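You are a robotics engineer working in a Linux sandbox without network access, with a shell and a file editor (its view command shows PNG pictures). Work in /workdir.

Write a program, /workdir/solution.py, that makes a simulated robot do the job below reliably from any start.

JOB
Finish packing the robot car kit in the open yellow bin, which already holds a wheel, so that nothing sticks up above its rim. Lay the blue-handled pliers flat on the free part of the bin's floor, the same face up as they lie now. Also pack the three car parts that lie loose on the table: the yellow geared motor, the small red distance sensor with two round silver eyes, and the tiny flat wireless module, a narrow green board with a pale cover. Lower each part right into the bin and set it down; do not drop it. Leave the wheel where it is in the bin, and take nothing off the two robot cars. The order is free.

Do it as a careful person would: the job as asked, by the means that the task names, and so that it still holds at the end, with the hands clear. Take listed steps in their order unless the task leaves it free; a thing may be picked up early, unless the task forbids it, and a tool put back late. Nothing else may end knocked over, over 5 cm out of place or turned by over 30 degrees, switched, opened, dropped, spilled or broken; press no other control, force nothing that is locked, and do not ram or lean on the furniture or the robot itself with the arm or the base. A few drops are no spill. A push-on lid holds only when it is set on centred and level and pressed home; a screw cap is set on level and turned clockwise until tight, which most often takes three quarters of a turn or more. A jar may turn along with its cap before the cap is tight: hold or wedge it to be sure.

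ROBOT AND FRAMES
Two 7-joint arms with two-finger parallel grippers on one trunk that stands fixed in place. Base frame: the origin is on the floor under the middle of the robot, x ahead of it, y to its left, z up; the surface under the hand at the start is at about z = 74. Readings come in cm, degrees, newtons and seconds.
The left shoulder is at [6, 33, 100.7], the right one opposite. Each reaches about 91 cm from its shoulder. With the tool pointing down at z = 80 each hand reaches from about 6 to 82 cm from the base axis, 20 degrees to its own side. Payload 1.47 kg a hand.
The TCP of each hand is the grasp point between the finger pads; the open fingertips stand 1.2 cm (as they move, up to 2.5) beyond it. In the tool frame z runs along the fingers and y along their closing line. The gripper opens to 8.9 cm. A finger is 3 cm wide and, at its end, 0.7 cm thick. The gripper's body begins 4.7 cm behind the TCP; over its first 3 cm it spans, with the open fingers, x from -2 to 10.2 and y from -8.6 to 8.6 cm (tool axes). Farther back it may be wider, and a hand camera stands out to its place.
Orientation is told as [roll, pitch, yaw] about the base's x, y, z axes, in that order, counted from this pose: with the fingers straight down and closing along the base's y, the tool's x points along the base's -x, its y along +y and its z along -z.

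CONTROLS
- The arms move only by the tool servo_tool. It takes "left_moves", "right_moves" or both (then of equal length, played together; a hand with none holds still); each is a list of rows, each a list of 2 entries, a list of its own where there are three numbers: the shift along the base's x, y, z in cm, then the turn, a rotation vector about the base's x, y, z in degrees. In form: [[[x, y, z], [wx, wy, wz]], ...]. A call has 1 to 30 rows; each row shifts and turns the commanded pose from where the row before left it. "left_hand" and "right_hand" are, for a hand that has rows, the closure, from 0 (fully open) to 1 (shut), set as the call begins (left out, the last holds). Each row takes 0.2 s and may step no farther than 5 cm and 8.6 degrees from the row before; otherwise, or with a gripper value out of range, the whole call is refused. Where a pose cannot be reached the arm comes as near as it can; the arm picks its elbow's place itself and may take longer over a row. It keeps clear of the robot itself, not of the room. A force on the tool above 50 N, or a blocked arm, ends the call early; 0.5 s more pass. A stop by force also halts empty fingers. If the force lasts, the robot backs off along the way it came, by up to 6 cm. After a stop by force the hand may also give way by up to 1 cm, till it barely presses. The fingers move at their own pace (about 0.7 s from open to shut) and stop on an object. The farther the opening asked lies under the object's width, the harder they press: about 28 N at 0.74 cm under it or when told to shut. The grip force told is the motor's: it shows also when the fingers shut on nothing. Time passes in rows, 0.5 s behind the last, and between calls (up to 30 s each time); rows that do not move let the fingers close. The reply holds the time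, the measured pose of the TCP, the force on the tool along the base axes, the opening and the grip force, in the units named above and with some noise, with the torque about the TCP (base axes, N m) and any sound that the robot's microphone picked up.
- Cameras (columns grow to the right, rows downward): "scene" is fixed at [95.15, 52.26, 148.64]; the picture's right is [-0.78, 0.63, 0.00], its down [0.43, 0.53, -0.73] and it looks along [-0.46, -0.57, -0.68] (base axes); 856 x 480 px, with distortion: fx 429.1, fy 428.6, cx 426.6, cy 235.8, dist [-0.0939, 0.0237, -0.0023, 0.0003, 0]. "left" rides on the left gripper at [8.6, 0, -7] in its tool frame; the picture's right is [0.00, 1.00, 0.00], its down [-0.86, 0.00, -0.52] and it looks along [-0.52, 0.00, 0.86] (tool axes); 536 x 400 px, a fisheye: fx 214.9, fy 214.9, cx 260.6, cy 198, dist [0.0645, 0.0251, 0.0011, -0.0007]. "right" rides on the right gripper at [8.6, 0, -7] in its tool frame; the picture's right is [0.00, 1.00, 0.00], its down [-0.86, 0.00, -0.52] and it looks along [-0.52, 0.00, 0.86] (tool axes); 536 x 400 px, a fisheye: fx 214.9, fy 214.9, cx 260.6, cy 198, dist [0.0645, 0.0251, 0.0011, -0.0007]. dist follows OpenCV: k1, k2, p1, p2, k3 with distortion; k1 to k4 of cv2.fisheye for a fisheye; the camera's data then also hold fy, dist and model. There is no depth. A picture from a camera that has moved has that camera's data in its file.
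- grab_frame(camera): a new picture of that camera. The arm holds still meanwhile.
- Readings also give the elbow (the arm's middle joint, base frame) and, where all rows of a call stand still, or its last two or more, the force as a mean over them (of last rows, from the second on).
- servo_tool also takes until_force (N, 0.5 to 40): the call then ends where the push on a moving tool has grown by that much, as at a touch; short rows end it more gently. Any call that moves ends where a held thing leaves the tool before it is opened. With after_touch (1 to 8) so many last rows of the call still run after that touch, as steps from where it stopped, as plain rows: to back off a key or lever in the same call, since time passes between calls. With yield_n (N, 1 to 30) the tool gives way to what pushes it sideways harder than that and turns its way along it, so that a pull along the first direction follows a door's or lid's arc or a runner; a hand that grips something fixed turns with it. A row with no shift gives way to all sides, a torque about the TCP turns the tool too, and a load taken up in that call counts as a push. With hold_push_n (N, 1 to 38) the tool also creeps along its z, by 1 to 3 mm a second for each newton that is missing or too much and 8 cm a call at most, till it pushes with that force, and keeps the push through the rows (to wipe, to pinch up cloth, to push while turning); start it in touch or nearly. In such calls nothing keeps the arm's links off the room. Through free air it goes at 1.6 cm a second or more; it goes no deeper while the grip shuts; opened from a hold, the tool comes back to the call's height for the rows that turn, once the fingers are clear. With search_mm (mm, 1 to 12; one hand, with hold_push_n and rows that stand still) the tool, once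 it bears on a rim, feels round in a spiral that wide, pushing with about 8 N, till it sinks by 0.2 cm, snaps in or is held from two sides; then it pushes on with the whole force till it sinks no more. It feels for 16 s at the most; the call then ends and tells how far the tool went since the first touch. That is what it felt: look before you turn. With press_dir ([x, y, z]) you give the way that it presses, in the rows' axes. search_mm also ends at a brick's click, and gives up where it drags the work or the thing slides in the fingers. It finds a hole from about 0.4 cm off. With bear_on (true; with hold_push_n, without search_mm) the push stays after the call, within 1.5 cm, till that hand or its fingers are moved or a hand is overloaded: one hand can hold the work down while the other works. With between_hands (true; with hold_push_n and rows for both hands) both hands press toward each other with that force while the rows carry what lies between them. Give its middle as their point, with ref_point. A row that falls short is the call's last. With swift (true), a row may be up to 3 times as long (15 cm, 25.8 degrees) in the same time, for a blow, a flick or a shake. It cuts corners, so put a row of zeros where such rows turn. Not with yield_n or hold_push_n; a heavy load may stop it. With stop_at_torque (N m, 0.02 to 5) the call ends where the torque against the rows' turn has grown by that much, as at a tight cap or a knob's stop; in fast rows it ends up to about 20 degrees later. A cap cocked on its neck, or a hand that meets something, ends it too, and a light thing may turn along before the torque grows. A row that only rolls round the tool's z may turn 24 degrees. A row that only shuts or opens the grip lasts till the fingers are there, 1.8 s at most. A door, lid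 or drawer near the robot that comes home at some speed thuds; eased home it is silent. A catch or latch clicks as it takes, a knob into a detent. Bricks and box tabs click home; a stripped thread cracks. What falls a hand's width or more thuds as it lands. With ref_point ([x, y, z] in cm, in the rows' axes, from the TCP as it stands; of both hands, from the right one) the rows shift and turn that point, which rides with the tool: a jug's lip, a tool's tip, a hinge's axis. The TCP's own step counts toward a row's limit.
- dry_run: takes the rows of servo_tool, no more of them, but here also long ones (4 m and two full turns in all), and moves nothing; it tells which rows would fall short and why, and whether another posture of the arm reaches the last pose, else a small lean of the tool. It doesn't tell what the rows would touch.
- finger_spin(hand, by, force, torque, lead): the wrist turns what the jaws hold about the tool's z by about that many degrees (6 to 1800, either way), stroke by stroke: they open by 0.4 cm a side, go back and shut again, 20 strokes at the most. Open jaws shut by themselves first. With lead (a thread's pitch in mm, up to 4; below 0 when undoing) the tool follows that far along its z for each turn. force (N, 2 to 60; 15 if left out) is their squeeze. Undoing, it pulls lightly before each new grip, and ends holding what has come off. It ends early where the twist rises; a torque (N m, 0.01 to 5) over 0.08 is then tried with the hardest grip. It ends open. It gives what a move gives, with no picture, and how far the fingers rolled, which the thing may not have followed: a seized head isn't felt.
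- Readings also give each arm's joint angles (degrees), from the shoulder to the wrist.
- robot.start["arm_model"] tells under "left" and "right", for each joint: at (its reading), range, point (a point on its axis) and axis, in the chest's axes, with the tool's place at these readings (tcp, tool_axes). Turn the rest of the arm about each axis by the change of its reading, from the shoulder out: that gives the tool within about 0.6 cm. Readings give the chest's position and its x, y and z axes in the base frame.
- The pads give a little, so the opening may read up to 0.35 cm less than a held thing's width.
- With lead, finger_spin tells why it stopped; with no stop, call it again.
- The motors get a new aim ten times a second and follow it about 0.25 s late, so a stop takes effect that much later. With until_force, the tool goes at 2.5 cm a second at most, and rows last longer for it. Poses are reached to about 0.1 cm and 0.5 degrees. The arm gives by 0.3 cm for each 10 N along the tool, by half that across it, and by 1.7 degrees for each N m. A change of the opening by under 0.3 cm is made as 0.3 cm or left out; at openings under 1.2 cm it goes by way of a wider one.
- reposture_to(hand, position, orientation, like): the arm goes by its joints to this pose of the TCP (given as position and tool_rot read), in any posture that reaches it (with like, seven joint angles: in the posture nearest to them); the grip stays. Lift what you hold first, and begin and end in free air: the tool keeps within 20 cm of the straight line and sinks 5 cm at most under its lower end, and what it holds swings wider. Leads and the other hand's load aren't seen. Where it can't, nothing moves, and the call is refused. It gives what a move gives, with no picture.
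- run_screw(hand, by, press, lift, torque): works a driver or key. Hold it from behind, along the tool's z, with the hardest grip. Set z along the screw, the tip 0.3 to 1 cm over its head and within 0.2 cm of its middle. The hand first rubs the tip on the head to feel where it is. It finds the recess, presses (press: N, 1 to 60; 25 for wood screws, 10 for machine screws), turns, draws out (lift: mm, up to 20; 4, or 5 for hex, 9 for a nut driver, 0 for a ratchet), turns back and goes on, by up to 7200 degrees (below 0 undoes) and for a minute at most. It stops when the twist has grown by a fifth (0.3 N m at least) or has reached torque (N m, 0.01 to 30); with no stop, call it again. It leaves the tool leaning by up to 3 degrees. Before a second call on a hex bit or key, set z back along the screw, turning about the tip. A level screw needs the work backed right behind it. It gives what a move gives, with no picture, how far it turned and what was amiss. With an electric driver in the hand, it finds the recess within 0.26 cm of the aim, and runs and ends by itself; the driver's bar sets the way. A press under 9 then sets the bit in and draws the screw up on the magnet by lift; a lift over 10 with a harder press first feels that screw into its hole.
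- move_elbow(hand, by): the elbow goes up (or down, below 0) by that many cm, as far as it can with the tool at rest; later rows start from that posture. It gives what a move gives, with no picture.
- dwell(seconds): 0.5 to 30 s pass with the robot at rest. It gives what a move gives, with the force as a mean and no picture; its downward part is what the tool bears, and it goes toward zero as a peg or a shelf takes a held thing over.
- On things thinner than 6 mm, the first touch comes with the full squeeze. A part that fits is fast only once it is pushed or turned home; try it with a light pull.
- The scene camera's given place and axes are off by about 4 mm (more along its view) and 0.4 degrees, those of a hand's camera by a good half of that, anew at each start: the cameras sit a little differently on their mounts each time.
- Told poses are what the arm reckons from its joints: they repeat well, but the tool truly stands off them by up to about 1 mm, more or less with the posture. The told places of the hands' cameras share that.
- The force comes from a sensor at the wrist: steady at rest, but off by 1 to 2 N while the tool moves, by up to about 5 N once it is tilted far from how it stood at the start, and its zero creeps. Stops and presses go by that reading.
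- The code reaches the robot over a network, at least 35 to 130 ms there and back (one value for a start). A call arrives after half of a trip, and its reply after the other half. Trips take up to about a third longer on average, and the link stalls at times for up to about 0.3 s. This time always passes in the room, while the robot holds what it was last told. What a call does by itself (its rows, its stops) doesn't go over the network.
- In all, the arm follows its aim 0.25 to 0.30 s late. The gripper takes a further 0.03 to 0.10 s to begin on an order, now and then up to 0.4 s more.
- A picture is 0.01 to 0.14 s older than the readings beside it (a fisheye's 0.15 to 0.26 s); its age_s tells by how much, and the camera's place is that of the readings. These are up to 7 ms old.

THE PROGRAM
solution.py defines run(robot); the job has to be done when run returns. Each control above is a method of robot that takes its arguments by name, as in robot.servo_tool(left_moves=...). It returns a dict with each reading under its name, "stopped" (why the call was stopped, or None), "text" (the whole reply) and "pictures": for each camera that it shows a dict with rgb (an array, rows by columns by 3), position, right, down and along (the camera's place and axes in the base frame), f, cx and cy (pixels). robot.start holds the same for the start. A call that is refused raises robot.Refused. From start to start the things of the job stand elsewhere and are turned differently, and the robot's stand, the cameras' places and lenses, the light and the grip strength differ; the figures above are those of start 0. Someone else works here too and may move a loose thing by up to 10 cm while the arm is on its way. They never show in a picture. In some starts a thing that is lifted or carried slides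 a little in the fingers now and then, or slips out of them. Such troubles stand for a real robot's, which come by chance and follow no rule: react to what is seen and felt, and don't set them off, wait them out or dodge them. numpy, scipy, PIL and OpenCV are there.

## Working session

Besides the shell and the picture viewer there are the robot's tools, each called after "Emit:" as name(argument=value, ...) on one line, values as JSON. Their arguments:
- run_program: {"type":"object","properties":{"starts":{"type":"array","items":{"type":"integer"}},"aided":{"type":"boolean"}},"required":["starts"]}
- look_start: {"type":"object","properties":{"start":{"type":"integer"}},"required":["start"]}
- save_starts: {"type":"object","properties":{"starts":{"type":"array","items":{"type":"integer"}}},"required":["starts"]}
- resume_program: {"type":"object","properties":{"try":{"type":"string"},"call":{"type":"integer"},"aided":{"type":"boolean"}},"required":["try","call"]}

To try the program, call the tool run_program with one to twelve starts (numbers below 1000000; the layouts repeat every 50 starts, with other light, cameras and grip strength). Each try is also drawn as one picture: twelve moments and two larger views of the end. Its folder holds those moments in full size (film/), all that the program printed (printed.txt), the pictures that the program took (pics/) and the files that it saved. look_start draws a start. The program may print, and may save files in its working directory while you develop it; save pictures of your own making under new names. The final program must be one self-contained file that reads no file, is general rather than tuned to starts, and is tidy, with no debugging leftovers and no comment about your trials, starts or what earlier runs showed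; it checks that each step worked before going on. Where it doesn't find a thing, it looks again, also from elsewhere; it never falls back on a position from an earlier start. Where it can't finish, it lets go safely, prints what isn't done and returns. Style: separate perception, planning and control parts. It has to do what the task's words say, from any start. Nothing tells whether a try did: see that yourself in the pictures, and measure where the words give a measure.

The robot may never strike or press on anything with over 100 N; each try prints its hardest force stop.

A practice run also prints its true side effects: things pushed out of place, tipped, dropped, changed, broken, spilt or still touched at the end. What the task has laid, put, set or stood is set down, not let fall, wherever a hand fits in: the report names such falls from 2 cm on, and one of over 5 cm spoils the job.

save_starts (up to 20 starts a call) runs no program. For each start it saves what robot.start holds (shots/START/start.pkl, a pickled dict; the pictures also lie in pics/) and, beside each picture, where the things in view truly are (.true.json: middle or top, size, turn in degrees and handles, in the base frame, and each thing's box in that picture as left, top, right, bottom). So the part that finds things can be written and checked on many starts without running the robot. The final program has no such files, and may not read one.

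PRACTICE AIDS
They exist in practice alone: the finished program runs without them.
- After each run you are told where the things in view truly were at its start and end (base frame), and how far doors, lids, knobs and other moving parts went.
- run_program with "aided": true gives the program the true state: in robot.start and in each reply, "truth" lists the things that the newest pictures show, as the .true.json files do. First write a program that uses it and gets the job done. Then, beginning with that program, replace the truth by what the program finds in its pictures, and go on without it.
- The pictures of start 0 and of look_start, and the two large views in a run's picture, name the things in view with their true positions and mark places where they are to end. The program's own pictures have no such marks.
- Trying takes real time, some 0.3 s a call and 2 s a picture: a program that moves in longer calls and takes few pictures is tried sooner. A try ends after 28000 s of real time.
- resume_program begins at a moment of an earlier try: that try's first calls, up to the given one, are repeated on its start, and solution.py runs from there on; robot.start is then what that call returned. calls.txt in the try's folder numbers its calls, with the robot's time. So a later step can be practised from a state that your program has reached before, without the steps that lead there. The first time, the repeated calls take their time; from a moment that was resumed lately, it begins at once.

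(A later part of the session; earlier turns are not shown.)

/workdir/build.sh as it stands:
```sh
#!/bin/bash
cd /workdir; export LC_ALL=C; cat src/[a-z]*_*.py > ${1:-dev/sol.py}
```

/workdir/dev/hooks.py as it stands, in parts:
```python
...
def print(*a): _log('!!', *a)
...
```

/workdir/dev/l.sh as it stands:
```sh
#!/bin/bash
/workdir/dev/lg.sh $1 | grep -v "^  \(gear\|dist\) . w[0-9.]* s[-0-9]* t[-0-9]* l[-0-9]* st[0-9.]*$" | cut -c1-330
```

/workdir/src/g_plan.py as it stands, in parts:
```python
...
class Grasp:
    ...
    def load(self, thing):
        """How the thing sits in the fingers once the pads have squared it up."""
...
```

Emit:
run_program(starts=[301,307,315,321,326,328,329,368,352,362,306,388], aided=true)

```text
start 301: the program ran to its end; ended at 572 s after 308 calls; force stops 0; side effects: none; picture: runs/058_start301/film.png
truly, at the start (base frame, cm): pliers middle [55.8, 16.2, 74.8], turned 180.0 degrees; parts bin top [31.0, 15.0, 74.4], turned 0.0 degrees; wireless module middle [79.6, 14.2, 74.3], turned 12.0 degrees; parts bin middle [31.0, 15.0, 80.2], turned 0.0 degrees; geared motor middle [37.5, -11.6, 75.1], turned 157.0 degrees; distance sensor middle [61.4, 0.4, 74.9], turned 161.0 degrees; spare wheel middle [34.4, 20.5, 75.6], turned -90.0 degrees; marker pen middle [48.0, 31.0, 74.9], turned -70.0 degrees; empty tape core middle [48.5, -10.5, 74.9], turned -90.0 degrees; cross screwdriver middle [47.5, 48.0, 75.5], turned -78.0 degrees
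truly, at the end (base frame, cm): pliers middle [27.3, 13.2, 75.2], turned -84.0 degrees; parts bin top [31.0, 15.0, 74.4], turned 0.0 degrees; wireless module middle [32.2, 7.0, 74.7], turned 73.0 degrees; parts bin middle [31.0, 15.0, 80.2], turned 0.0 degrees; geared motor middle [34.4, 14.1, 75.5], turned 89.0 degrees; distance sensor middle [34.6, 10.8, 75.3], turned -4.0 degrees; sponge middle [38.5, -59.0, 75.6]; cross screwdriver middle [47.5, 48.0, 75.5], turned -78.0 degrees; alkaline battery middle [50.5, -45.4, 75.1], turned 0.0 degrees; rechargeable battery middle [50.5, -40.0, 75.1], turned 0.0 degrees; alkaline battery middle [51.1, -42.7, 75.1], turned 0.0 degrees; blue battery tray middle [50.5, -40.0, 75.1], turned -90.0 degrees; rechargeable battery middle [51.1, -37.3, 75.1], turned 0.0 degrees; spare wheel middle [34.4, 20.5, 75.6], turned -90.0 degrees; rechargeable battery middle [50.5, -34.6, 75.1], turned 0.0 degrees; marker pen middle [48.0, 31.0, 74.9], turned -70.0 degrees
truly, parts that move: tester plunger slides from 0 (shut) to 8 (open) mm: -0 at the start, -0 to -0 on the way, -0 at the end; test wheel turns from 0 (shut) to 360 (open) degrees: -0 at the start, -0 to -0 on the way, -0 at the end; voltage dial turns from 0 (shut) to 270 (open) degrees: 0 at the start, 0 to 0 on the way, 0 at the end; supply switch turns from -12 (shut) to 12 (open) degrees: -12 at the start, -12 to -12 on the way, -12 at the end; station switch turns from -12 (shut) to 12 (open) degrees: -12 at the start, -12 to -12 on the way, -12 at the end; temperature dial turns from 0 (shut) to 270 (open) degrees: 0 at the start, 0 to 0 on the way, 0 at the end; run button slides from 0 (shut) to 2 (open) mm: -0 at the start, -0 to -0 on the way, -0 at the end; drive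 wheel turns from 0 (shut) to 360 (open) degrees: -0 at the start, -0 to -0 on the way, -0 at the end

start 307: the program ran to its end; ended at 763 s after 411 calls; force stops 0; side effects: none; picture: runs/058_start307/film.png
truly, at the start (base frame, cm): pliers middle [54.6, 12.1, 74.8], turned -1.0 degrees; parts bin top [31.0, 15.0, 74.4], turned 0.0 degrees; wireless module middle [75.8, 18.4, 74.3], turned 10.0 degrees; parts bin middle [31.0, 15.0, 80.2], turned 0.0 degrees; geared motor middle [35.1, -17.1, 75.1], turned -50.0 degrees; distance sensor middle [61.5, -14.4, 74.9], turned -67.0 degrees; spare wheel middle [34.4, 20.5, 75.6], turned -90.0 degrees; marker pen middle [48.0, 31.0, 74.9], turned -70.0 degrees; empty tape core middle [48.5, -10.5, 74.9], turned -90.0 degrees; insulating tape middle [54.0, -4.0, 74.9], turned -90.0 degrees; tester plunger middle [52.5, -17.3, 75.9], slid to -0.0 (shut 0.0, open 0.8); cross screwdriver middle [47.5, 48.0, 75.5], turned -78.0 degrees; jumper wire middle [77.9, 17.3, 82.7]
truly, at the end (base frame, cm): pliers middle [27.5, 13.3, 75.2], turned -86.0 degrees; parts bin top [31.0, 15.0, 74.4], turned 0.0 degrees; parts bin middle [31.0, 15.0, 80.2], turned 0.0 degrees; geared motor middle [34.7, 14.7, 75.5], turned 90.0 degrees; sponge middle [38.5, -59.0, 75.6]; cross screwdriver middle [47.5, 48.0, 75.5], turned -78.0 degrees; alkaline battery middle [50.5, -45.4, 75.1], turned 0.0 degrees; rechargeable battery middle [50.5, -40.0, 75.1], turned 0.0 degrees; alkaline battery middle [51.1, -42.7, 75.1], turned 0.0 degrees; blue battery tray middle [50.5, -40.0, 75.1], turned -90.0 degrees; rechargeable battery middle [51.1, -37.3, 75.1], turned 0.0 degrees; spare wheel middle [34.4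, 20.6, 75.6], turned -90.0 degrees; rechargeable battery middle [50.5, -34.6, 75.1], turned 0.0 degrees; marker pen middle [48.0, 31.0, 74.9], turned -70.0 degrees; kitchen scale tare button middle [27.4, 73.5, 75.9], slid to -0.0 (shut 0.0, open 0.2)
truly, parts that move: tester plunger slides from 0 (shut) to 8 (open) mm: -0 at the start, -0 to -0 on the way, -0 at the end; test wheel turns from 0 (shut) to 360 (open) degrees: -0 at the start, -0 to -0 on the way, -0 at the end; voltage dial turns from 0 (shut) to 270 (open) degrees: 0 at the start, 0 to 0 on the way, 0 at the end; supply switch turns from -12 (shut) to 12 (open) degrees: -12 at the start, -12 to -12 on the way, -12 at the end; station switch turns from -12 (shut) to 12 (open) degrees: -12 at the start, -12 to -12 on the way, -12 at the end; temperature dial turns from 0 (shut) to 270 (open) degrees: 0 at the start, 0 to 0 on the way, 0 at the end; upload button slides from 0 (shut) to 1 (open) mm: -0 at the start, -0 to -0 on the way, -0 at the end; drive wheel turns from 0 (shut) to 360 (open) degrees: -0 at the start, -0 to -0 on the way, -0 at the end

start 315: the program ran to its end; ended at 640 s after 339 calls; force stops 0; side effects: none; picture: runs/058_start315/film.png
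truly, at the start (base frame, cm): pliers middle [52.2, 9.1, 74.8], turned -49.0 degrees; parts bin top [31.0, 15.0, 74.4], turned 0.0 degrees; wireless module middle [81.4, 11.9, 74.3], turned 153.0 degrees; parts bin middle [31.0, 15.0, 80.2], turned 0.0 degrees; geared motor middle [29.4, -20.4, 75.1], turned -42.0 degrees; distance sensor middle [62.3, -4.3, 74.9], turned 109.0 degrees; spare wheel middle [34.4, 20.5, 75.6], turned -90.0 degrees; empty tape core middle [48.5, -10.5, 74.9], turned -90.0 degrees; tester plunger middle [52.5, -17.3, 75.9], slid to -0.0 (shut 0.0, open 0.8); insulating tape middle [54.0, -4.0, 74.9], turned -90.0 degrees; jumper wire middle [77.1, -7.5, 86.1]; jumper wire middle [78.8, -7.5, 86.9]; jumper wire middle [77.5, -7.9, 85.4]; battery tester middle [52.5, -21.5, 75.3], turned -90.0 degrees; jumper wire middle [78.9, -7.9, 86.4]; jumper wire middle [78.2, -8.2, 85.3]
truly, at the end (base frame, cm): pliers middle [27.5, 13.4, 75.2], turned -86.0 degrees; parts bin top [31.0, 15.0, 74.4], turned 0.0 degrees; wireless module middle [33.9, 6.4, 74.7], turned -111.0 degrees; parts bin middle [31.0, 15.0, 80.2], turned 0.0 degrees; geared motor middle [34.5, 14.7, 75.5], turned 90.0 degrees; distance sensor middle [34.5, 11.1, 75.3], turned 178.0 degrees; sponge middle [38.5, -59.0, 75.6]; cross screwdriver middle [47.5, 48.0, 75.5], turned -78.0 degrees; alkaline battery middle [50.5, -45.4, 75.1], turned 0.0 degrees; rechargeable battery middle [50.5, -40.0, 75.1], turned 0.0 degrees; alkaline battery middle [51.1, -42.7, 75.1], turned 0.0 degrees; blue battery tray middle [50.5, -40.0, 75.1], turned -90.0 degrees; spare wheel middle [34.4, 20.7, 75.6], turned -90.0 degrees; rechargeable battery middle [51.1, -37.3, 75.1], turned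 0.0 degrees; rechargeable battery middle [50.5, -34.6, 75.1], turned 0.0 degrees; marker pen middle [48.0, 31.0, 74.9], turned -70.0 degrees
truly, parts that move: tester plunger slides from 0 (shut) to 8 (open) mm: -0 at the start, -0 to -0 on the way, -0 at the end; test wheel turns from 0 (shut) to 360 (open) degrees: -0 at the start, -0 to -0 on the way, -0 at the end; voltage dial turns from 0 (shut) to 270 (open) degrees: 0 at the start, 0 to 0 on the way, 0 at the end; supply switch turns from -12 (shut) to 12 (open) degrees: -12 at the start, -12 to -12 on the way, -12 at the end; station switch turns from -12 (shut) to 12 (open) degrees: -12 at the start, -12 to -12 on the way, -12 at the end; temperature dial turns from 0 (shut) to 270 (open) degrees: 0 at the start, 0 to 0 on the way, 0 at the end; run button slides from 0 (shut) to 2 (open) mm: -0 at the start, -0 to -0 on the way, -0 at the end; caster wheel turns from 0 (shut) to 360 (open) degrees: 2.8 at the start, -0 to 2.8 on the way, -0 at the end

start 321: the program ran to its end; ended at 633 s after 354 calls; force stops 0; side effects: none; picture: runs/058_start321/film.png
truly, at the start (base frame, cm): pliers middle [55.5, 16.7, 74.8], turned 21.0 degrees; parts bin top [31.0, 15.0, 74.4], turned 0.0 degrees; wireless module middle [81.7, 10.1, 74.3], turned 23.0 degrees; parts bin middle [31.0, 15.0, 80.2], turned 0.0 degrees; geared motor middle [36.7, -29.0, 75.1], turned -165.0 degrees; distance sensor middle [61.9, -0.8, 74.9], turned 144.0 degrees; spare wheel middle [34.4, 20.5, 75.6], turned -90.0 degrees; empty tape core middle [48.5, -10.5, 74.9], turned -90.0 degrees; tester plunger middle [52.5, -17.3, 75.9], slid to -0.0 (shut 0.0, open 0.8)
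truly, at the end (base frame, cm): pliers middle [27.4, 13.3, 75.2], turned -85.0 degrees; parts bin top [31.0, 15.0, 74.4], turned 0.0 degrees; wireless module middle [33.8, 6.7, 74.7], turned 75.0 degrees; parts bin middle [31.0, 15.0, 80.2], turned 0.0 degrees; geared motor middle [34.1, 14.5, 75.5], turned -98.0 degrees; distance sensor middle [34.5, 10.7, 75.3], turned -4.0 degrees; sponge middle [38.5, -59.0, 75.6]; cross screwdriver middle [47.5, 48.0, 75.5], turned -78.0 degrees; alkaline battery middle [50.5, -45.4, 75.1], turned 0.0 degrees; rechargeable battery middle [50.5, -40.0, 75.1], turned 0.0 degrees; alkaline battery middle [51.1, -42.7, 75.1], turned 0.0 degrees; blue battery tray middle [50.5, -40.0, 75.1], turned -90.0 degrees; rechargeable battery middle [51.1, -37.3, 75.1], turned 0.0 degrees; spare wheel middle [34.4, 20.5, 75.6], turned -90.0 degrees; rechargeable battery middle [50.5, -34.6, 75.1], turned 0.0 degrees; marker pen middle [48.0, 31.0, 74.9], turned -70.0 degrees
truly, parts that move: tester plunger slides from 0 (shut) to 8 (open) mm: -0 at the start, -0 to -0 on the way, -0 at the end; test wheel turns from 0 (shut) to 360 (open) degrees: -0 at the start, -0 to -0 on the way, -0 at the end; voltage dial turns from 0 (shut) to 270 (open) degrees: 0 at the start, 0 to 0 on the way, 0 at the end; supply switch turns from -12 (shut) to 12 (open) degrees: -12 at the start, -12 to -12 on the way, -12 at the end; station switch turns from -12 (shut) to 12 (open) degrees: -12 at the start, -12 to -12 on the way, -12 at the end; temperature dial turns from 0 (shut) to 270 (open) degrees: 0 at the start, 0 to 0 on the way, 0 at the end; run button slides from 0 (shut) to 2 (open) mm: -0 at the start, -0 to -0 on the way, -0 at the end;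 drive wheel turns from 0 (shut) to 360 (open) degrees: -0 at the start, -0 to -0 on the way, -0 at the end

start 326: the program ran to its end; ended at 920 s after 484 calls; force stops 0; side effects: none; picture: runs/058_start326/film.png
truly, at the start (base frame, cm): pliers middle [65.2, 1.8, 74.8], turned -86.0 degrees; parts bin top [51.0, 5.0, 74.4], turned 0.0 degrees; wireless module middle [83.7, -3.9, 74.3], turned -76.0 degrees; parts bin middle [51.0, 5.0, 80.2], turned 0.0 degrees; geared motor middle [42.0, -11.9, 75.1], turned -90.0 degrees; distance sensor middle [88.0, 5.0, 74.9], turned 75.0 degrees; spare wheel middle [54.4, 10.5, 75.6], turned -90.0 degrees; marker pen middle [68.0, 21.0, 74.9], turned -70.0 degrees
truly, at the end (base frame, cm): pliers middle [47.4, 3.5, 75.2], turned -86.0 degrees; parts bin middle [51.0, 5.0, 80.2], turned 0.0 degrees; geared motor middle [54.4, 4.1, 75.5], turned -129.0 degrees; distance sensor middle [52.6, 0.0, 75.5], turned 56.0 degrees; kitchen scale tare button middle [47.4, 63.5, 75.9], slid to -0.0 (shut 0.0, open 0.2)
truly, parts that move: kitchen scale tare button slides from 0 (shut) to 2 (open) mm: -0 at the start, -0 to -0 on the way, -0 at the end; tester plunger slides from 0 (shut) to 8 (open) mm: -0 at the start, -0 to -0 on the way, -0 at the end; test wheel turns from 0 (shut) to 360 (open) degrees: -0 at the start, -0 to -0 on the way, -0 at the end; drive wheel turns from 0 (shut) to 360 (open) degrees: -0 at the start, -0 to -0 on the way, -0 at the end; upload button slides from 0 (shut) to 1 (open) mm: -0 at the start, -0 to -0 on the way, -0 at the end; caster wheel turns from 0 (shut) to 360 (open) degrees: 2.8 at the start, 2.8 to 2.8 on the way, 2.8 at the end

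start 328: the program ran to its end; ended at 965 s after 563 calls; force stops 0; side effects: none; picture: runs/058_start328/film.png
truly, at the start (base frame, cm): pliers middle [50.8, 11.9, 74.8], turned -20.0 degrees; parts bin top [31.0, 15.0, 74.4], turned 0.0 degrees; wireless module middle [81.0, 13.6, 74.3], turned -91.0 degrees; parts bin middle [31.0, 15.0, 80.2], turned 0.0 degrees; geared motor middle [28.2, -22.1, 75.1], turned 11.0 degrees; distance sensor middle [64.0, 11.7, 74.9], turned 145.0 degrees; empty tape core middle [48.5, -10.5, 74.9], turned -90.0 degrees; tester plunger middle [52.5, -17.3, 75.9], slid to -0.0 (shut 0.0, open 0.8); insulating tape middle [54.0, -4.0, 74.9], turned -90.0 degrees; spare wheel middle [34.4, 20.5, 75.6], turned -90.0 degrees; battery tester middle [52.5, -21.5, 75.3], turned -90.0 degrees; marker pen middle [48.0, 31.0, 74.9], turned -70.0 degrees
truly, at the end (base frame, cm): pliers middle [28.7, 14.0, 75.2], turned 85.0 degrees; parts bin top [31.0, 15.0, 74.4], turned 0.0 degrees; wireless module middle [33.1, 7.1, 74.7], turned 75.0 degrees; parts bin middle [31.0, 15.0, 80.2], turned 0.0 degrees; geared motor middle [34.1, 14.0, 75.5], turned -90.0 degrees; distance sensor middle [34.9, 10.8, 75.3], turned -4.0 degrees; sponge middle [38.5, -59.0, 75.6]; cross screwdriver middle [47.5, 48.0, 75.5], turned -78.0 degrees; alkaline battery middle [50.5, -45.4, 75.1], turned 0.0 degrees; rechargeable battery middle [50.5, -40.0, 75.1], turned 0.0 degrees; alkaline battery middle [51.1, -42.7, 75.1], turned 0.0 degrees; blue battery tray middle [50.5, -40.0, 75.1], turned -90.0 degrees; rechargeable battery middle [51.1, -37.3, 75.1], turned 0.0 degrees; spare wheel middle [34.4, 20.5, 75.6],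 turned -90.0 degrees; rechargeable battery middle [50.5, -34.6, 75.1], turned 0.0 degrees; marker pen middle [48.0, 31.0, 74.9], turned -70.0 degrees
truly, parts that move: tester plunger slides from 0 (shut) to 8 (open) mm: -0 at the start, -0 to -0 on the way, -0 at the end; test wheel turns from 0 (shut) to 360 (open) degrees: -0 at the start, -0 to -0 on the way, -0 at the end; voltage dial turns from 0 (shut) to 270 (open) degrees: 0 at the start, 0 to 0 on the way, 0 at the end; supply switch turns from -12 (shut) to 12 (open) degrees: -12 at the start, -12 to -12 on the way, -12 at the end; station switch turns from -12 (shut) to 12 (open) degrees: -12 at the start, -12 to -12 on the way, -12 at the end; temperature dial turns from 0 (shut) to 270 (open) degrees: 0 at the start, 0 to 0 on the way, 0 at the end; drive wheel turns from 0 (shut) to 360 (open) degrees: -0 at the start, -0 to -0 on the way, -0 at the end; caster wheel turns from 0 (shut) to 360 (open) degrees: 2.8 at the start, 2.8 to 2.9 on the way, 2.9 at the end

start 329: the program ran to its end; ended at 843 s after 428 calls; force stops 0; side effects: none; picture: runs/058_start329/film.png
truly, at the start (base frame, cm): pliers middle [60.0, 8.4, 74.8], turned 41.0 degrees; parts bin top [41.0, 15.0, 74.4], turned 0.0 degrees; wireless module middle [88.4, 6.0, 74.3], turned -72.0 degrees; parts bin middle [41.0, 15.0, 80.2], turned 0.0 degrees; geared motor middle [36.3, -10.0, 75.1], turned 5.0 degrees; distance sensor middle [71.5, -9.1, 74.9], turned -63.0 degrees; spare wheel middle [44.4, 20.5, 75.6], turned -90.0 degrees; marker pen middle [58.0, 31.0, 74.9], turned -70.0 degrees; cross screwdriver middle [57.5, 48.0, 75.5], turned -78.0 degrees
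truly, at the end (base frame, cm): pliers middle [37.4, 13.3, 75.2], turned -85.0 degrees; parts bin top [41.0, 15.0, 74.4], turned 0.0 degrees; wireless module middle [42.5, 7.0, 74.7], turned -79.0 degrees; parts bin middle [41.0, 15.0, 80.2], turned 0.0 degrees; geared motor middle [44.3, 14.0, 75.5], turned 90.0 degrees; distance sensor middle [45.0, 10.4, 75.3], turned -7.0 degrees; sponge middle [48.5, -59.0, 75.6]
truly, parts that move: tester plunger slides from 0 (shut) to 8 (open) mm: -0 at the start, -0 to -0 on the way, -0 at the end; test wheel turns from 0 (shut) to 360 (open) degrees: -0 at the start, -0 to -0 on the way, -0 at the end; voltage dial turns from 0 (shut) to 270 (open) degrees: 0 at the start, 0 to 0 on the way, 0 at the end; supply switch turns from -12 (shut) to 12 (open) degrees: -12 at the start, -12 to -12 on the way, -12 at the end; drive wheel turns from 0 (shut) to 360 (open) degrees: -0 at the start, -0 to -0 on the way, -0 at the end; caster fork turns from 0 (shut) to 360 (open) degrees: 0 at the start, 0 to 0 on the way, 0 at the end; upload button slides from 0 (shut) to 1 (open) mm: -0 at the start, -0 to -0 on the way, -0 at the end; caster wheel turns from 0 (shut) to 360 (open) degrees: -0 at the start, -0 to -0 on the way, -0 at the end

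start 368: the program ran to its end; ended at 409 s after 165 calls; force stops 0; side effects: none; picture: runs/058_start368/film.png
truly, at the start (base frame, cm): pliers middle [67.3, 13.3, 74.8], turned 79.0 degrees; parts bin top [46.0, 15.0, 74.4], turned 0.0 degrees; wireless module middle [86.2, 6.6, 74.3], turned -101.0 degrees; parts bin middle [46.0, 15.0, 80.2], turned 0.0 degrees; geared motor middle [43.8, -4.7, 75.1], turned -121.0 degrees; distance sensor middle [78.1, 11.3, 74.9], turned 18.0 degrees
truly, at the end (base frame, cm): pliers middle [42.5, 13.4, 75.2], turned -86.0 degrees; parts bin top [46.0, 15.0, 74.4], turned 0.0 degrees; wireless module middle [48.4, 8.4, 74.7], turned -118.0 degrees; parts bin middle [46.0, 15.0, 80.2], turned 0.0 degrees; geared motor middle [49.4, 14.0, 75.5], turned 138.0 degrees; distance sensor middle [50.9, 6.8, 75.3], turned 46.0 degrees
truly, parts that move: tester plunger slides from 0 (shut) to 8 (open) mm: -0 at the start, -0 to -0 on the way, -0 at the end; test wheel turns from 0 (shut) to 360 (open) degrees: -0 at the start, -0 to -0 on the way, -0 at the end; voltage dial turns from 0 (shut) to 270 (open) degrees: 0 at the start, 0 to 0 on the way, 0 at the end; supply switch turns from -12 (shut) to 12 (open) degrees: -12 at the start, -12 to -12 on the way, -12 at the end; drive wheel turns from 0 (shut) to 360 (open) degrees: -0 at the start, -0 to -0 on the way, -0 at the end

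start 352: the program ran to its end; ended at 436 s after 194 calls; force stops 0; side effects: none; picture: runs/058_start352/film.png
truly, at the start (base frame, cm): pliers middle [80.9, 5.6, 74.8], turned -23.0 degrees; parts bin top [51.0, 10.0, 74.4], turned 0.0 degrees; wireless module middle [91.6, 22.0, 74.3], turned -131.0 degrees; parts bin middle [51.0, 10.0, 80.2], turned 0.0 degrees; geared motor middle [54.1, -30.4, 75.1], turned -66.0 degrees; distance sensor middle [82.8, -12.6, 74.9], turned 52.0 degrees; spare wheel middle [54.4, 15.5, 75.6], turned -90.0 degrees
truly, at the end (base frame, cm): pliers middle [48.5, 8.2, 75.2], turned 86.0 degrees; parts bin top [51.0, 10.0, 74.4], turned 0.0 degrees; wireless module middle [53.7, 2.0, 74.7], turned 140.0 degrees; parts bin middle [51.0, 10.0, 80.2], turned 0.0 degrees; geared motor middle [54.0, 9.8, 75.5], turned 93.0 degrees; distance sensor middle [54.7, 6.3, 75.3], turned -4.0 degrees
truly, parts that move: kitchen scale tare button slides from 0 (shut) to 2 (open) mm: -0 at the start, -0 to -0 on the way, -0 at the end; tester plunger slides from 0 (shut) to 8 (open) mm: -0 at the start, -0 to -0 on the way, -0 at the end; test wheel turns from 0 (shut) to 360 (open) degrees: -0 at the start, -0 to -0 on the way, -0 at the end; voltage dial turns from 0 (shut) to 270 (open) degrees: 0 at the start, 0 to 0 on the way, 0 at the end; upload button slides from 0 (shut) to 1 (open) mm: -0 at the start, -0 to -0 on the way, -0 at the end; drive wheel turns from 0 (shut) to 360 (open) degrees: -0 at the start, -0 to -0 on the way, -0 at the end

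start 362: the program ran to its end; ended at 431 s after 194 calls; force stops 0; side effects: none; picture: runs/058_start362/film.png
truly, at the start (base frame, cm): pliers middle [60.4, 4.9, 74.8], turned -174.0 degrees; parts bin top [41.0, 15.0, 74.4], turned 0.0 degrees; wireless module middle [84.4, 26.0, 74.3], turned -148.0 degrees; parts bin middle [41.0, 15.0, 80.2], turned 0.0 degrees; geared motor middle [37.4, -13.1, 75.1], turned -88.0 degrees; distance sensor middle [76.8, 13.4, 74.9], turned -51.0 degrees; spare wheel middle [44.4, 20.5, 75.6], turned -90.0 degrees; empty tape core middle [58.5, -10.5, 74.9], turned -90.0 degrees
truly, at the end (base frame, cm): pliers middle [38.9, 14.6, 75.2], turned 85.0 degrees; parts bin top [41.0, 15.0, 74.4], turned 0.0 degrees; wireless module middle [44.4, 6.8, 74.7], turned 148.0 degrees; parts bin middle [41.0, 15.0, 80.2], turned 0.0 degrees; geared motor middle [43.9, 14.4, 75.5], turned -138.0 degrees; distance sensor middle [44.3, 9.2, 75.3], turned -18.0 degrees; sponge middle [48.5, -59.0, 75.6]
truly, parts that move: tester plunger slides from 0 (shut) to 8 (open) mm: -0 at the start, -0 to -0 on the way, -0 at the end; test wheel turns from 0 (shut) to 360 (open) degrees: -0 at the start, -0 to -0 on the way, -0 at the end; voltage dial turns from 0 (shut) to 270 (open) degrees: 0 at the start, 0 to 0 on the way, 0 at the end; supply switch turns from -12 (shut) to 12 (open) degrees: -12 at the start, -12 to -12 on the way, -12 at the end; upload button slides from 0 (shut) to 1 (open) mm: -0 at the start, -0 to -0 on the way, -0 at the end; drive wheel turns from 0 (shut) to 360 (open) degrees: -0 at the start, -0 to -0 on the way, -0 at the end

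start 306: the program ran to its end; ended at 360 s after 159 calls; force stops 0; side effects: none; picture: runs/058_start306/film.png
truly, at the start (base frame, cm): pliers middle [61.9, 12.7, 74.8], turned 163.0 degrees; parts bin top [41.0, 15.0, 74.4], turned 0.0 degrees; wireless module middle [83.6, 5.0, 74.3], turned 94.0 degrees; parts bin middle [41.0, 15.0, 80.2], turned 0.0 degrees; geared motor middle [43.3, -24.2, 75.1], turned 122.0 degrees; distance sensor middle [75.0, 14.9, 74.9], turned -47.0 degrees; spare wheel middle [44.4, 20.5, 75.6], turned -90.0 degrees; marker pen middle [58.0, 31.0, 74.9], turned -70.0 degrees
truly, at the end (base frame, cm): pliers middle [38.9, 13.4, 75.2], turned 86.0 degrees; parts bin top [41.0, 15.0, 74.4], turned 0.0 degrees; wireless module middle [43.3, 8.4, 74.7], turned 64.0 degrees; parts bin middle [41.0, 15.0, 80.2], turned 0.0 degrees; geared motor middle [44.3, 14.8, 75.5], turned 89.0 degrees; distance sensor middle [44.8, 10.6, 75.5], turned -8.0 degrees; sponge middle [48.5, -59.0, 75.6]
truly, parts that move: tester plunger slides from 0 (shut) to 8 (open) mm: -0 at the start, -0 to -0 on the way, -0 at the end; test wheel turns from 0 (shut) to 360 (open) degrees: -0 at the start, -0 to -0 on the way, -0 at the end; voltage dial turns from 0 (shut) to 270 (open) degrees: 0 at the start, 0 to 0 on the way, 0 at the end; supply switch turns from -12 (shut) to 12 (open) degrees: -12 at the start, -12 to -12 on the way, -12 at the end; drive wheel turns from 0 (shut) to 360 (open) degrees: -0 at the start, -0 to -0 on the way, -0 at the end; caster fork turns from 0 (shut) to 360 (open) degrees: -0.3 at the start, -0.3 to -0.3 on the way, -0.3 at the end; caster wheel turns from 0 (shut) to 360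 (open) degrees: 2.8 at the start, 2.8 to 2.8 on the way, 2.8 at the end

start 388: the program ran to its end; ended at 322 s after 141 calls; force stops 0; side effects: none; picture: runs/058_start388/film.png
truly, at the start (base frame, cm): pliers middle [56.4, 8.3, 74.8], turned 86.0 degrees; parts bin top [41.0, 15.0, 74.4], turned 0.0 degrees; wireless module middle [76.3, 9.1, 74.3], turned -61.0 degrees; parts bin middle [41.0, 15.0, 80.2], turned 0.0 degrees; geared motor middle [36.2, -1.5, 75.1], turned -55.0 degrees; distance sensor middle [72.8, -4.4, 74.9], turned -107.0 degrees; spare wheel middle [44.4, 20.5, 75.6], turned -90.0 degrees; marker pen middle [58.0, 31.0, 74.9], turned -70.0 degrees
truly, at the end (base frame, cm): pliers middle [38.9, 14.5, 75.2], turned 86.0 degrees; parts bin top [41.0, 15.0, 74.4], turned 0.0 degrees; wireless module middle [44.3, 6.8, 74.7], turned 16.0 degrees; parts bin middle [41.0, 15.0, 80.2], turned 0.0 degrees; geared motor middle [44.2, 14.1, 75.5], turned -137.0 degrees; distance sensor middle [43.4, 9.2, 75.3], turned 175.0 degrees; sponge middle [48.5, -59.0, 75.6]
truly, parts that move: tester plunger slides from 0 (shut) to 8 (open) mm: -0 at the start, -0 to -0 on the way, -0 at the end; test wheel turns from 0 (shut) to 360 (open) degrees: -0 at the start, -0 to -0 on the way, -0 at the end; voltage dial turns from 0 (shut) to 270 (open) degrees: 0 at the start, 0 to 0 on the way, 0 at the end; supply switch turns from -12 (shut) to 12 (open) degrees: -12 at the start, -12 to -12 on the way, -12 at the end; drive wheel turns from 0 (shut) to 360 (open) degrees: -0 at the start, -0 to -0 on the way, -0 at the end
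```

```bash
cd /workdir && dev/l.sh 058; cp -r src bak/src_058
```

```text
== 058_start301 [572|308]
  dist l w1.6 s0 t10 l0 st0.34 c#23:0.79 low-0.12 ok:True c#26:0.87 !! RAKE l u-3 tilt -12 Sweep [30, 15, -1, 6.2, 60, 6, 6] from [79.7 14.4] to [65.4 18.4] !! car moved max 0.0 end 0.0 low0.03 search #29-31 0.84 [69.18 21.84]
  wire l w1.6 s0 t-10 l0 st0.67 c#32:0.66 low-0.23 ok:True search #35-37 0.93 [54.05 14.28]
  plie l w1.44 s0 t10 l0 st0.08 c#38:0.93 low-0.07 ok:True
  gear r w1.83 s0 t10 l0 st0.08 c#41:0.80 low-0.02 ok:True !! Everything is packed.
== 058_start306 [360|159]
  wire l w3.8 s0 t48 l0 st3.45 c#17:0.75 low-0.21 ok:True
  plie l w1.44 s0 t-10 l0 st0.08 c#20:0.87 low-0.03 ok:True
  gear r w1.83 s0 t0 l0 st0.00 c#23:0.77 low0.01 ok:True
  dist l w1.6 s0 t10 l0 st0.08 c#26:0.85 low-0.15 ok:True !! Everything is packed.
== 058_start307 [763|411]
  dist r w1.6 s0 t10 l0 st0.34 search #12-29 0.70 [75.97 18.6 ] c#42:0.90 !! RAKE l u-3 tilt 7 Sweep [10, 15, -1, 6.2, 60, 7, 6] from [76.  18.6] to [64.4 27.6] !! car moved max 0.0 end 0.0 low-0.05 search #45-47 0.83 [66.19 29.44]
  wire l w1.6 s0 t0 l0 st0.18 c#48:0.91 low-0.17 ok:True search #51-53 0.92 [61.47 20.14]
  plie l w1.44 s0 t10 l0 st0.08 c#54:0.91 low-0.08 ok:True
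  gear l w1.83 s0 t20 l0 st0.32 c#57:0.88 <the fingers closed to 0.0 cm in pinch @345> search #58-60 0.76 [ 28.67 -10.44]
  gear r w1.83 s0 t0 l0 st0.00 c#61:0.77 low-0.00 ok:True
  dist r w1.6 s0 t10 l0 st0.34 c#64:0.84 low-0.13 ok:True !! Everything is packed.
== 058_start315 [640|339]
  dist r w1.6 s0 t10 l0 st0.45 c#22:0.90 !! RAKE l u-3 tilt -3 Pull [20, 12, 18, 7, 6] from [81.8 12. ] to [70.5  7.9] !! car moved max 0.0 end 0.0 low0.07 search #25-27 0.85 [71.49  7.83]
  wire l w1.6 s0 t-20 l0 st0.83 c#28:0.75 low-0.14 ok:True search #31-33 0.91 [52.58  9.76]
  plie l w1.44 s0 t10 l0 st0.08 c#34:0.94 low-0.05 ok:True
  gear r w1.83 s0 t20 l0 st0.32 c#37:0.86 <the fingers closed to 0.0 cm in pinch @274> search #38-40 0.73 [ 22.07 -16.13]
  gear r w1.83 s0 t0 l-10 st0.33 c#41:0.77 low-0.16 ok:True
  dist r w1.6 s0 t0 l0 st0.27 c#44:0.79 low-0.22 ok:True !! Everything is packed.
== 058_start321 [633|354]
  dist r w1.6 s0 t10 l0 st0.42 c#21:0.79 low-0.09 ok:True c#24:0.92 !! RAKE l u-3 tilt 17 Pull [-10, 18, 13, 9, 6] from [81.8 10.2] to [64.  13.3] !! car moved max 0.1 end 0.0 low-0.05 search #27-29 0.80 [65.82 14.37]
  wire l w1.6 s0 t0 l0 st0.15 c#30:0.85 low-0.17 ok:True search #33-35 0.92 [54.07 15.87]
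  plie l w1.44 s0 t10 l0 st0.08 c#36:0.93 low-0.10 ok:True
  gear r w1.83 s0 t0 l0 st0.00 c#39:0.75 <stopped in row 15 (right hand): the force on the tool change in pinch @315> search #40-42 0.74 [ 31.66 -28.29]
  gear r w1.83 s0 t0 l0 st0.00 c#43:0.79 low0.03 ok:True !! Everything is packed.
== 058_start326 [920|484]
  wire r w3.8 s0 t40 l0 st2.08 c#29:0.85 low-0.12 ok:True c#32:0.92 !! RAKE l u-3 tilt 13 Sweep [10, 6, 1, 5.2, 20, 6, 6] from [87.9  5. ] to [86.3 -1. ] !! car moved max 0.0 end 0.0 low0.06 <the tool did not get to its pose in put_on_table @214> search #35-37 0.84 [88.68 -0.39] search #49-51 0.89 [69.05  3.68] c#52:0.91 !! RAKE
  dist r w1.6 s0 t10 l10 st0.41 search #58-60 0.87 [ 46.28 -23.08]
  plie r w1.44 s0 t10 l0 st0.08 c#61:0.92 low-0.09 ok:True
  gear r w1.83 s0 t20 l-10 st1.02 c#64:0.80 low0.00 ok:True
  dist r w1.6 s0 t10 l10 st0.41 c#67:0.82 low-0.65 ok:True !! Everything is packed.
== 058_start328 [965|563]
  dist l w1.6 s0 t10 l0 st0.40 c#22:0.77 low-0.12 ok:True
  plie l w1.44 s0 t10 l0 st0.22 c#25:0.93 low0.02 !! LAID READY left 1.92 48 50 0.00 [56.82 11.23] search #36-38 0.91 [57.21 11.26] c#39:0.89 !! RAKE l u-3 tilt -13 Sweep [40, 6, 1, 6.2, 20, 8, 7] from [81.2 13.9] to [83.1  8.1] !! car moved max 0.0 end 0.0 low0.09 search #42-44 0.73 [81.44 11.08] search #56-58 0.91 [58.55 11.31
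  wire l w1.6 s0 t0 l0 st0.46 c#65:0.86 low-0.11 ok:True search #68-70 0.90 [58.52 11.09]
  plie l w1.44 s0 t10 l0 st0.08 c#71:0.93 low-0.06 ok:True
  gear r w1.83 s0 t10 l0 st0.08 c#74:0.79 <the fingers closed to 0.0 cm in pinch @524> search #75-77 0.69 [ 37.02 -21.29]
  gear r w1.83 s0 t10 l0 st0.08 c#78:0.79 low-0.01 ok:True !! Everything is packed.
== 058_start329 [843|428]
  dist r w1.6 s0 t10 l0 st0.08 c#21:0.83 !! load corrected by [-0.81 -0.41 -0.18] 0.0 low-0.17 ok:True c#24:0.89 !! RAKE l u-3 tilt -12 Pull [-40, 15, 18, 6, 6] from [88.6  6. ] to [77.1 15.7] <reposture_to was refused: it found no way there; nothing mov in carry @114> !! car moved max 0.0 end 0.0 low-0.03 search #26-28 0.91 [59
  plie l w1.44 s0 t-10 l0 st0.08 c#29:0.91 low0.00 !! LAID READY left -1.92 -30 -40 0.00 [70.24 17.28] search #40-42 0.91 [70.51 17.24] c#43:0.91 !! RAKE l u-3 tilt 12 Pull [0, 12, 18, 6, 6] from [88.6  6. ] to [76.6  6. ] !! car moved max 0.0 end 0.0 low0.21 search #46-48 0.77 [78.74  6.3 ]
  wire l w1.6 s15 t30 l0 st1.47 c#55:0.87 low-0.04 ok:True search #58-60 0.92 [70.56 17.18]
  plie l w1.44 s0 t10 l0 st0.08 c#61:0.92 low-0.08 ok:True
  gear r w1.83 s0 t0 l0 st0.00 c#64:0.81 low-0.01 ok:True !! Everything is packed.
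== 058_start352 [436|194]
  wire l w1.6 s-15 t55 l0 st4.01 c#24:0.72 low-0.32 ok:True
  plie l w1.44 s0 t20 l0 st0.32 c#27:0.93 low-0.01 ok:True
  gear r w1.83 s0 t0 l0 st0.00 c#30:0.81 low-0.02 ok:True
  dist r w1.6 s0 t20 l10 st0.97 c#33:0.89 low-0.45 ok:True !! Everything is packed.
== 058_start362 [431|194]
  wire l w1.6 s-30 t48 l0 st6.30 c#24:0.80 low-0.03 ok:True
  plie l w1.44 s0 t10 l0 st0.20 c#27:0.92 low-0.10 ok:True
  gear r w1.83 s0 t20 l0 st0.32 c#30:0.85 low0.18 ok:True
  dist l w1.6 s0 t10 l0 st0.36 c#33:0.83 low0.90 ok:True !! Everything is packed.
== 058_start368 [409|165]
  wire l w3.8 s0 t40 l0 st2.65 c#17:0.82 low-0.15 ok:True
  plie l w1.44 s0 t10 l0 st0.08 c#20:0.92 low-0.05 ok:True
  gear l w1.83 s0 t20 l0 st0.32 c#23:0.85 low-0.06 ok:True
  dist l w2.1 s0 t-10 l0 st0.08 L1.1 <it does not lie as it did in close_in @136>
  dist l w1.6 s0 t-10 l-10 st0.41 c#27:0.81 low-0.13 ok:True !! Everything is packed.
== 058_start388 [322|141]
  wire l w1.6 s0 t20 l0 st0.32 c#12:0.89 low-0.20 ok:True
  plie l w1.44 s0 t10 l0 st0.15 c#15:0.93 low-0.08 ok:True
  gear l w1.83 s0 t20 l-10 st0.90 c#18:0.76 low0.07 ok:True
  dist r w1.6 s0 t10 l0 st0.48 c#21:0.88 low-0.14 ok:True !! Everything is packed.
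```

```bash
cd /workdir; grep -n "" runs/058_start326/log.txt | sed -n 10,36p | cut -c1-170; cd dev; cat > t_c.py <<'E'
from rv import *
for f in ('058_start326/scene214.gz','058_start329/scene114.gz','057_start337/scene408.gz'):
    d=pickle.load(gzip.open('/workdir/runs/'+f,'rb'))
    print(f, d['readings']['text'][:1000])
E
python3 t_c.py; grep -n "" ../runs/058_start329/log.txt | sed -n 8,22p | cut -c1-270
```

```text
10:[321|131] confirm #31 True err [ 0.02  0.14 -0.05] 1 tilt 0/0 at [ 2.33 -6.37  0.65] bin [51.13  5.03] -0.3 true [51.0, 5.0] 0.0
11:[361|137] close_in #32 0.92 err [ 0.05 -0.2   0.  ] -0 tilt 1/0
12:[374|143] pinch w 1.40 held [2.81 1.59 3.32]
13:[374|143] !! RAKE l u-3 tilt 13 Sweep [10, 6, 1, 5.2, 20, 6, 6] from [87.9  5. ] to [86.3 -1. ]
14:[381|144] carry w 1.40 q [ 32.  49. -17.  78.  22.  40.  14.] elbow z 116
15:[382|146]   held #33 w 1.40 err [ 0.29  0.17 -0.09] 1 tilt 10/11
16:[382|146] measure_load err [ 0.11 -0.05 -0.09] -0 tilt 10/11
17:[420|204] pushes [0. 0. 0. 0. 0. 0. 0. 0. 0. 0. 0. 0. 0. 0. 0. 0. 0. 0. 0. 0. 0. 0. 0. 0. 0. 0. 0. 0.]
18:[420|205] !! car moved max 0.0 end 0.0
19:[421|207]   held #34 w 1.40 err [ 0.11 -0.12 -0.13] -0 tilt 9/11
20:[430|208] carry w 1.40 q [ 12.  67.   5.  40.  18.  79. -81.] elbow z 107
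21:[439|211] lower True early 0.06 at [19.96  2.32  3.07] [91. 20. 11.] F [ 0.4  0.9 -1.6] w 1.40
22:[443|214]   setback the tool did not get to its pose in put_on_table
23:[443|214] let_go 
24:[458|225] search #35-37 0.84 [88.68 -0.39]
25:[583|283] search #49-51 0.89 [69.05  3.68]
26:[608|288] close_in #52 0.91 err [ 0.   -0.25  0.  ] -0 tilt 1/0
27:[620|294] pinch w 1.40 held [ 2.16 -1.59  3.84]
28:[620|294] !! RAKE l u-3 tilt 23 Sweep [-40, 15, 1, 5.2, 60, 6, 6] from [88.7 -0.4] to [73.9 -1.6]
29:[627|295] carry w 1.40 q [ 28.  54. -15.  73.  18.  30. -28.] elbow z 114
30:[628|297]   held #53 w 1.40 err [ 0.11 -0.32  0.17] 0 tilt 11/11
31:[628|297] measure_load err [ 0.11 -0.2   0.17] -0 tilt 11/11
32:[674|373] pushes [0. 0. 0. 0. 0. 0. 0. 0. 0. 0. 0. 0. 0. 0. 0. 0. 0. 0. 0. 0. 0. 0. 0. 0. 0. 0. 0. 0. 0. 0. 0. 0. 0. 0. 0. 0. 0.]
33:[674|374] !! car moved max 0.0 end 0.0
34:[675|376]   held #54 w 1.40 err [-0.06 -0.21 -0.02] -1 tilt 9/11
35:[688|380] carry w 1.40 q [ 43.  33.  13. 113.  24.   4. -59.] elbow z 122
36:[695|383] lower True early 0.05 at [ -7.1  -24.74   3.11] [ 89.  31. -12.] F [0.7 0.8 0. ] w 1.40
058_start326/scene214.gz t: 442.7
left_position: [71.96, 9.17, 82.99]
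left_tool_rot: [10.9, 20.5, 90.6]
left_force: [0.4, 0.9, 0.5]
left_ft_torque: [-0.09, 0.04, 0.01]
left_grip_width: 3.36
left_grip_force: 0.0
left_joint angles: [11.1, 76.5, 6.9, 19.7, 15.6, 90.1, -79.2]
left_elbow: [35.01, 26.7, 102.5]
left hand out of reach, approached as far as the arm can: row 2 (row 2: the arm is stretched; short by 0.7 cm and 0.0 degrees)
right_position: [28.01, -45.02, 110.0]
right_tool_rot: [0.2, -0.1, -120.1]
right_force: [-0.3, -0.1, -0.1]
right_ft_torque: [0.03, -0.05, 0.01]
right_grip_width: 8.88
right_grip_force: 0.0
right_joint angles: [-28.0, -43.8, -0.3, 131.4, -0.3, 92.2, -88.2]
right_elbow: [-8.6, -25.31, 125.5]
left joints allow a turn about the tool's z of: [100.0, -260.0]
chest position: [0.01, 0.0, 100.69]
chest axes: [[1.0, 0.0, 0.0], [0.0, 1.0, 0.0], [0.0, 0.0, 1.0]]
058_start329/scene114.gz t: 279.0
left_position: [58.15, 5.07, 103.03]
left_tool_rot: [-0.1, -29.9, 47.3]
left_force: [0.2, 1.5, -2.9]
left_ft_torque: [-0.22, -0.03, -0.11]
left_grip_width: 1.39
left_grip_force: 27.6
left_joint angles: [37.5, 19.5, 2.0, 86.3, -31.7, 74.8, -84.7]
left_elbow: [17.6, 23.9, 126.58]
right_position: [27.98, -45.01, 110.02]
right_tool_rot: [-0.1, 0.0, -120.0]
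right_force: [0.4, 0.1, 0.2]
right_ft_torque: [0.0, 0.06, 0.0]
right_grip_width: 8.88
right_grip_force: 0.1
right_joint angles: [-27.9, -43.5, -0.4, 131.2, -0.3, 92.5, -88.2]
right_elbow: [-8.49, -25.4, 125.6]
left joints allow a turn about the tool's z of: [90.0, -270.0]
chest position: [0.01, 0.02, 100.68]
chest axes: [[1.0, 0.0, 0.0], [0.0, 1.0, 0.0], [0.0, 0.0, 1.0]]
057_start337/scene408.gz t: 663.3
left_position: [27.96, 45.01, 110.01]
left_tool_rot: [-0.1, 0.0, 119.9]
left_force: [0.2, 0.6, 0.0]
left_ft_torque: [-0.1, 0.03, -0.02]
left_grip_width: 8.84
left_grip_force: 0.0
left_joint angles: [-27.9, -43.8, -0.4, 131.3, -0.3, 92.4, -88.4]
left_elbow: [-8.58, 25.31, 125.5]
right_position: [52.93, 16.19, 103.83]
right_tool_rot: [-20.2, 46.5, 141.4]
right_force: [0.2, 0.0, -2.3]
right_ft_torque: [0.01, 0.09, -0.01]
right_grip_width: 1.36
right_grip_force: 27.9
right_joint angles: [59.6, 27.4, -0.8, 82.1, -53.6, 62.9, 111.5]
right_elbow: [15.2, -17.4, 124.3]
right joints allow a turn about the tool's z of: [60.0, -290.0]
chest position: [0.0, -0.0, 100.71]
chest axes: [[1.0, 0.0, 0.0], [0.0, 1.0, 0.0], [0.0, 0.0, 1.0]]
8:[192|89]   held #22 w 1.39 err [ 0.15 -0.03 -0.2 ] 0 tilt 6/5
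9:[192|89] measure_bin [41.06 15.22] -0.2 true [41.0, 15.0] 0.0
10:[192|89] !! load corrected by [-0.81 -0.41 -0.18] 0.0
11:[210|93] lower True early -0.17 at [ 3.75 -4.25  3.68] [180.  10.  10.] F [0.4 0.1 1. ] w 1.39
12:[221|100] confirm #23 True err [-0.05  0.17  0.  ] 2 tilt 17/17 at [ 3.9  -4.63  1.3 ] bin [41.06 15.22] -0.2 true [41.0, 15.0] 0.0
13:[261|106] close_in #24 0.89 err [0.   0.01 0.  ] 1 tilt 1/0
14:[273|112] pinch w 1.39 held [-2.13  1.62  3.69]
15:[273|112] !! RAKE l u-3 tilt -12 Pull [-40, 15, 18, 6, 6] from [88.6  6. ] to [77.1 15.7]
16:[279|114]   setback reposture_to was refused: it found no way there; nothing mov in carry
17:[279|114] pushes []
18:[279|115] !! car moved max 0.0 end 0.0
19:[280|117]   held #25 w 1.39 err [ 0.11 -0.08  0.08] -0 tilt 1/0
20:[280|117] !! pliers: reposture_to was refused: it found no way there; nothing moved
21:[285|118] carry w 1.39 q [ 38.  40.  -0.  90. -36.  63. -77.] elbow z 120
22:[293|121] lower True early -0.03 at [17.62 -9.48  3.11] [ 41. -30.  11.] F [-0.1  1.9 -0.4] w 1.39
```

```bash
cd /workdir; cat src/e_bin.py; ./build.sh solution.py; awk 'length>120' solution.py; python3 -m pyflakes solution.py 2>&1 | head; wc -l solution.py; grep -n "#" solution.py | grep -v "=====" 
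```

```text
def yellow_outline(view, carried=None):
    """Rays along the outline of the large yellow patches, where neither hand, load nor frame cuts it."""
    hand = view.fingers | (view.patch(carried, 8) if carried else False)
    light, red, blue = np.moveaxis(view.colour, -1, 0)
    yellow = np.exp(light - 0.3 * red - 0.2 * blue) * ((np.exp(red) + 1) / 2 - np.exp(blue))
    mask = view.visible & (blue < -0.22) & (red > -0.05) & (red < 0.4)
    mask &= yellow > 0.45 * cv2.dilate(yellow, np.ones((5, 5), np.uint8))
    mask = cv2.morphologyEx(mask.astype(np.uint8), cv2.MORPH_CLOSE, np.ones((5, 5), np.uint8))
    _, labels, stats, _ = cv2.connectedComponentsWithStats(mask)
    areas = stats[labels, cv2.CC_STAT_AREA] * mask
    mask = areas > max(1200, 0.15 * areas.max())
    joined = (mask | (cv2.dilate(hand.astype(np.uint8), disc(3)) > 0)).astype(np.uint8)
    columns, rows = np.vstack(cv2.findContours(joined, cv2.RETR_EXTERNAL, cv2.CHAIN_APPROX_NONE)[0])[::4, 0].T
    inner = cv2.erode((view.visible & ~hand).astype(np.uint8), disc(5), borderValue=0) > 0
    return view.rays[rows, columns][inner[rows, columns]]


def edge_gaps(pose, origins, rays):
    """How far each ray passes from the nearest of those edges that form the bin's silhouette."""
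    origins, rays = pose.inverse().apply(origins), (rays @ pose.axes)[:, None]
    facing = np.einsum("efk,nk->nef", BIN_EDGE_FACES[..., :3], origins) - BIN_EDGE_FACES[..., 3]
    silhouette = (facing.prod(-1) < 0) | (np.abs(facing).min(-1) < 1.0)
    starts, runs = origins[:, None] - BIN_EDGES[:, 0], BIN_EDGES[:, 1] - BIN_EDGES[:, 0]
    starts = starts - (starts * rays).sum(-1, keepdims=True) * rays
    runs = runs - (runs * rays).sum(-1, keepdims=True) * rays
    share = np.clip((starts * runs).sum(-1) / ((runs * runs).sum(-1) + 1e-9), 0, 1)
    return np.where(silhouette, np.linalg.norm(starts - share[..., None] * runs, axis=-1), 100.0).min(1)


def fit_bin(views, guesses, scales, carried=None):
    """The bin's pose whose edges best follow the yellow outlines, and the share of them that it explains.

    Among fits that are about as good, the one from the first guess is taken.
    """
    outlines = [yellow_outline(view, carried) for view in views]
    rays = np.vstack(outlines)
    origins = np.vstack([np.tile(view.pose.position, (len(part), 1)) for view, part in zip(views, outlines)])
    if len(rays) < 30:
        return None, 0.0

    def gaps(values, thinning=1):
        return edge_gaps(flat_pose(*values[:2], 5 * values[2]), origins[::thinning], rays[::thinning])

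    def settle(values, scale, thinning):
        simplex = values + np.vstack([np.zeros(3), scale * np.eye(3)])
        return minimize(lambda trial: np.log1p((gaps(trial, thinning) / scale) ** 2).mean(), values,
                        method="Nelder-Mead", options={"initial_simplex": simplex, "xatol": 0.05 * scale, "fatol": 1.0})

    results = []
    for guess in guesses:
        values = np.r_[guess.position[:2], bearing(guess.axes[:, 0]) / 5]
        for scale in scales:
            result = settle(values, scale, 1 + len(rays) // 400)
            values = result.x
        results.append(result)
    best = min(results, key=lambda item: item.fun + 0.1 * (item is not results[0]))
    values = settle(best.x, scales[-1], 1).x
    return flat_pose(*values[:2], 5 * values[2]), float((gaps(values) < 0.4).mean())


def refit_bin(view, pose, carried):
    """The pose of a bin that may have been moved, from one view close above it, or None."""
    for spread, scales in ((1.5, (0.6, 0.2)), (7.0, (3.0, 1.0, 0.2))):
        guesses = [pose.shifted(shift) for shift in lattice([0, -spread, spread], [0, -spread, spread], [0])]
        found, share = fit_bin([view], guesses, scales, carried)
        if share > 0.75:
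            return found
    return None


def find_bin(views):
    """The bin's pose from several views, or None."""
    places = np.vstack([view.ground((likeness("yellow", view.colour) > 0.6) & view.visible, 6.0) for view in views])
    if len(places) < 2000:
        return None
    middle = np.median(places, axis=0)
    guesses = [flat_pose(middle[0], middle[1], yaw) for yaw in range(0, 360, 45)]
    pose, share = fit_bin(views, guesses, (3.0, 1.0, 0.25))
    return pose if share > 0.5 else None


def find_wheel(views, bin_pose):
    """The middle of the dark tyre in the bin, in the bin's frame."""
    middles = lattice(steps(-3.75, 3.75, 0.25), steps(-8, 8, 0.25), [WHEEL_HEIGHT])
    tyre = np.array([heading(angle) for angle in range(0, 360, 20)]) * (WHEEL_RADIUS - 0.3)
    points = bin_pose.apply(middles[:, None] + tyre)
    votes = np.zeros(len(middles))
    for view in views:
        if np.linalg.norm((view.pose.position - bin_pose.position)[:2]) < 25:
            values = sample(view.layers, view.pixels(points))
            black = ramp(values[..., 0], -0.7, -1.2) * ramp(values[..., 2], -0.8, -0.4)
            votes += (black * (values[..., 3] > 0.99)).mean(1)
    return middles[np.argmax(votes), :2]

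python3.13: No module named pyflakes
2333 solution.py
23:# Geometry
339:# The bin, in a frame on the table under its middle; its low front faces -y.
365:# Perception
1024:# Planning
1658:# Control
```

```bash
cd /workdir; cp solution.py bak/final_059.py; python3 -c "import solution"; md5sum solution.py
```

```text
a642b15dbdaa9d2e6e87d1ade05d3281  solution.py
```

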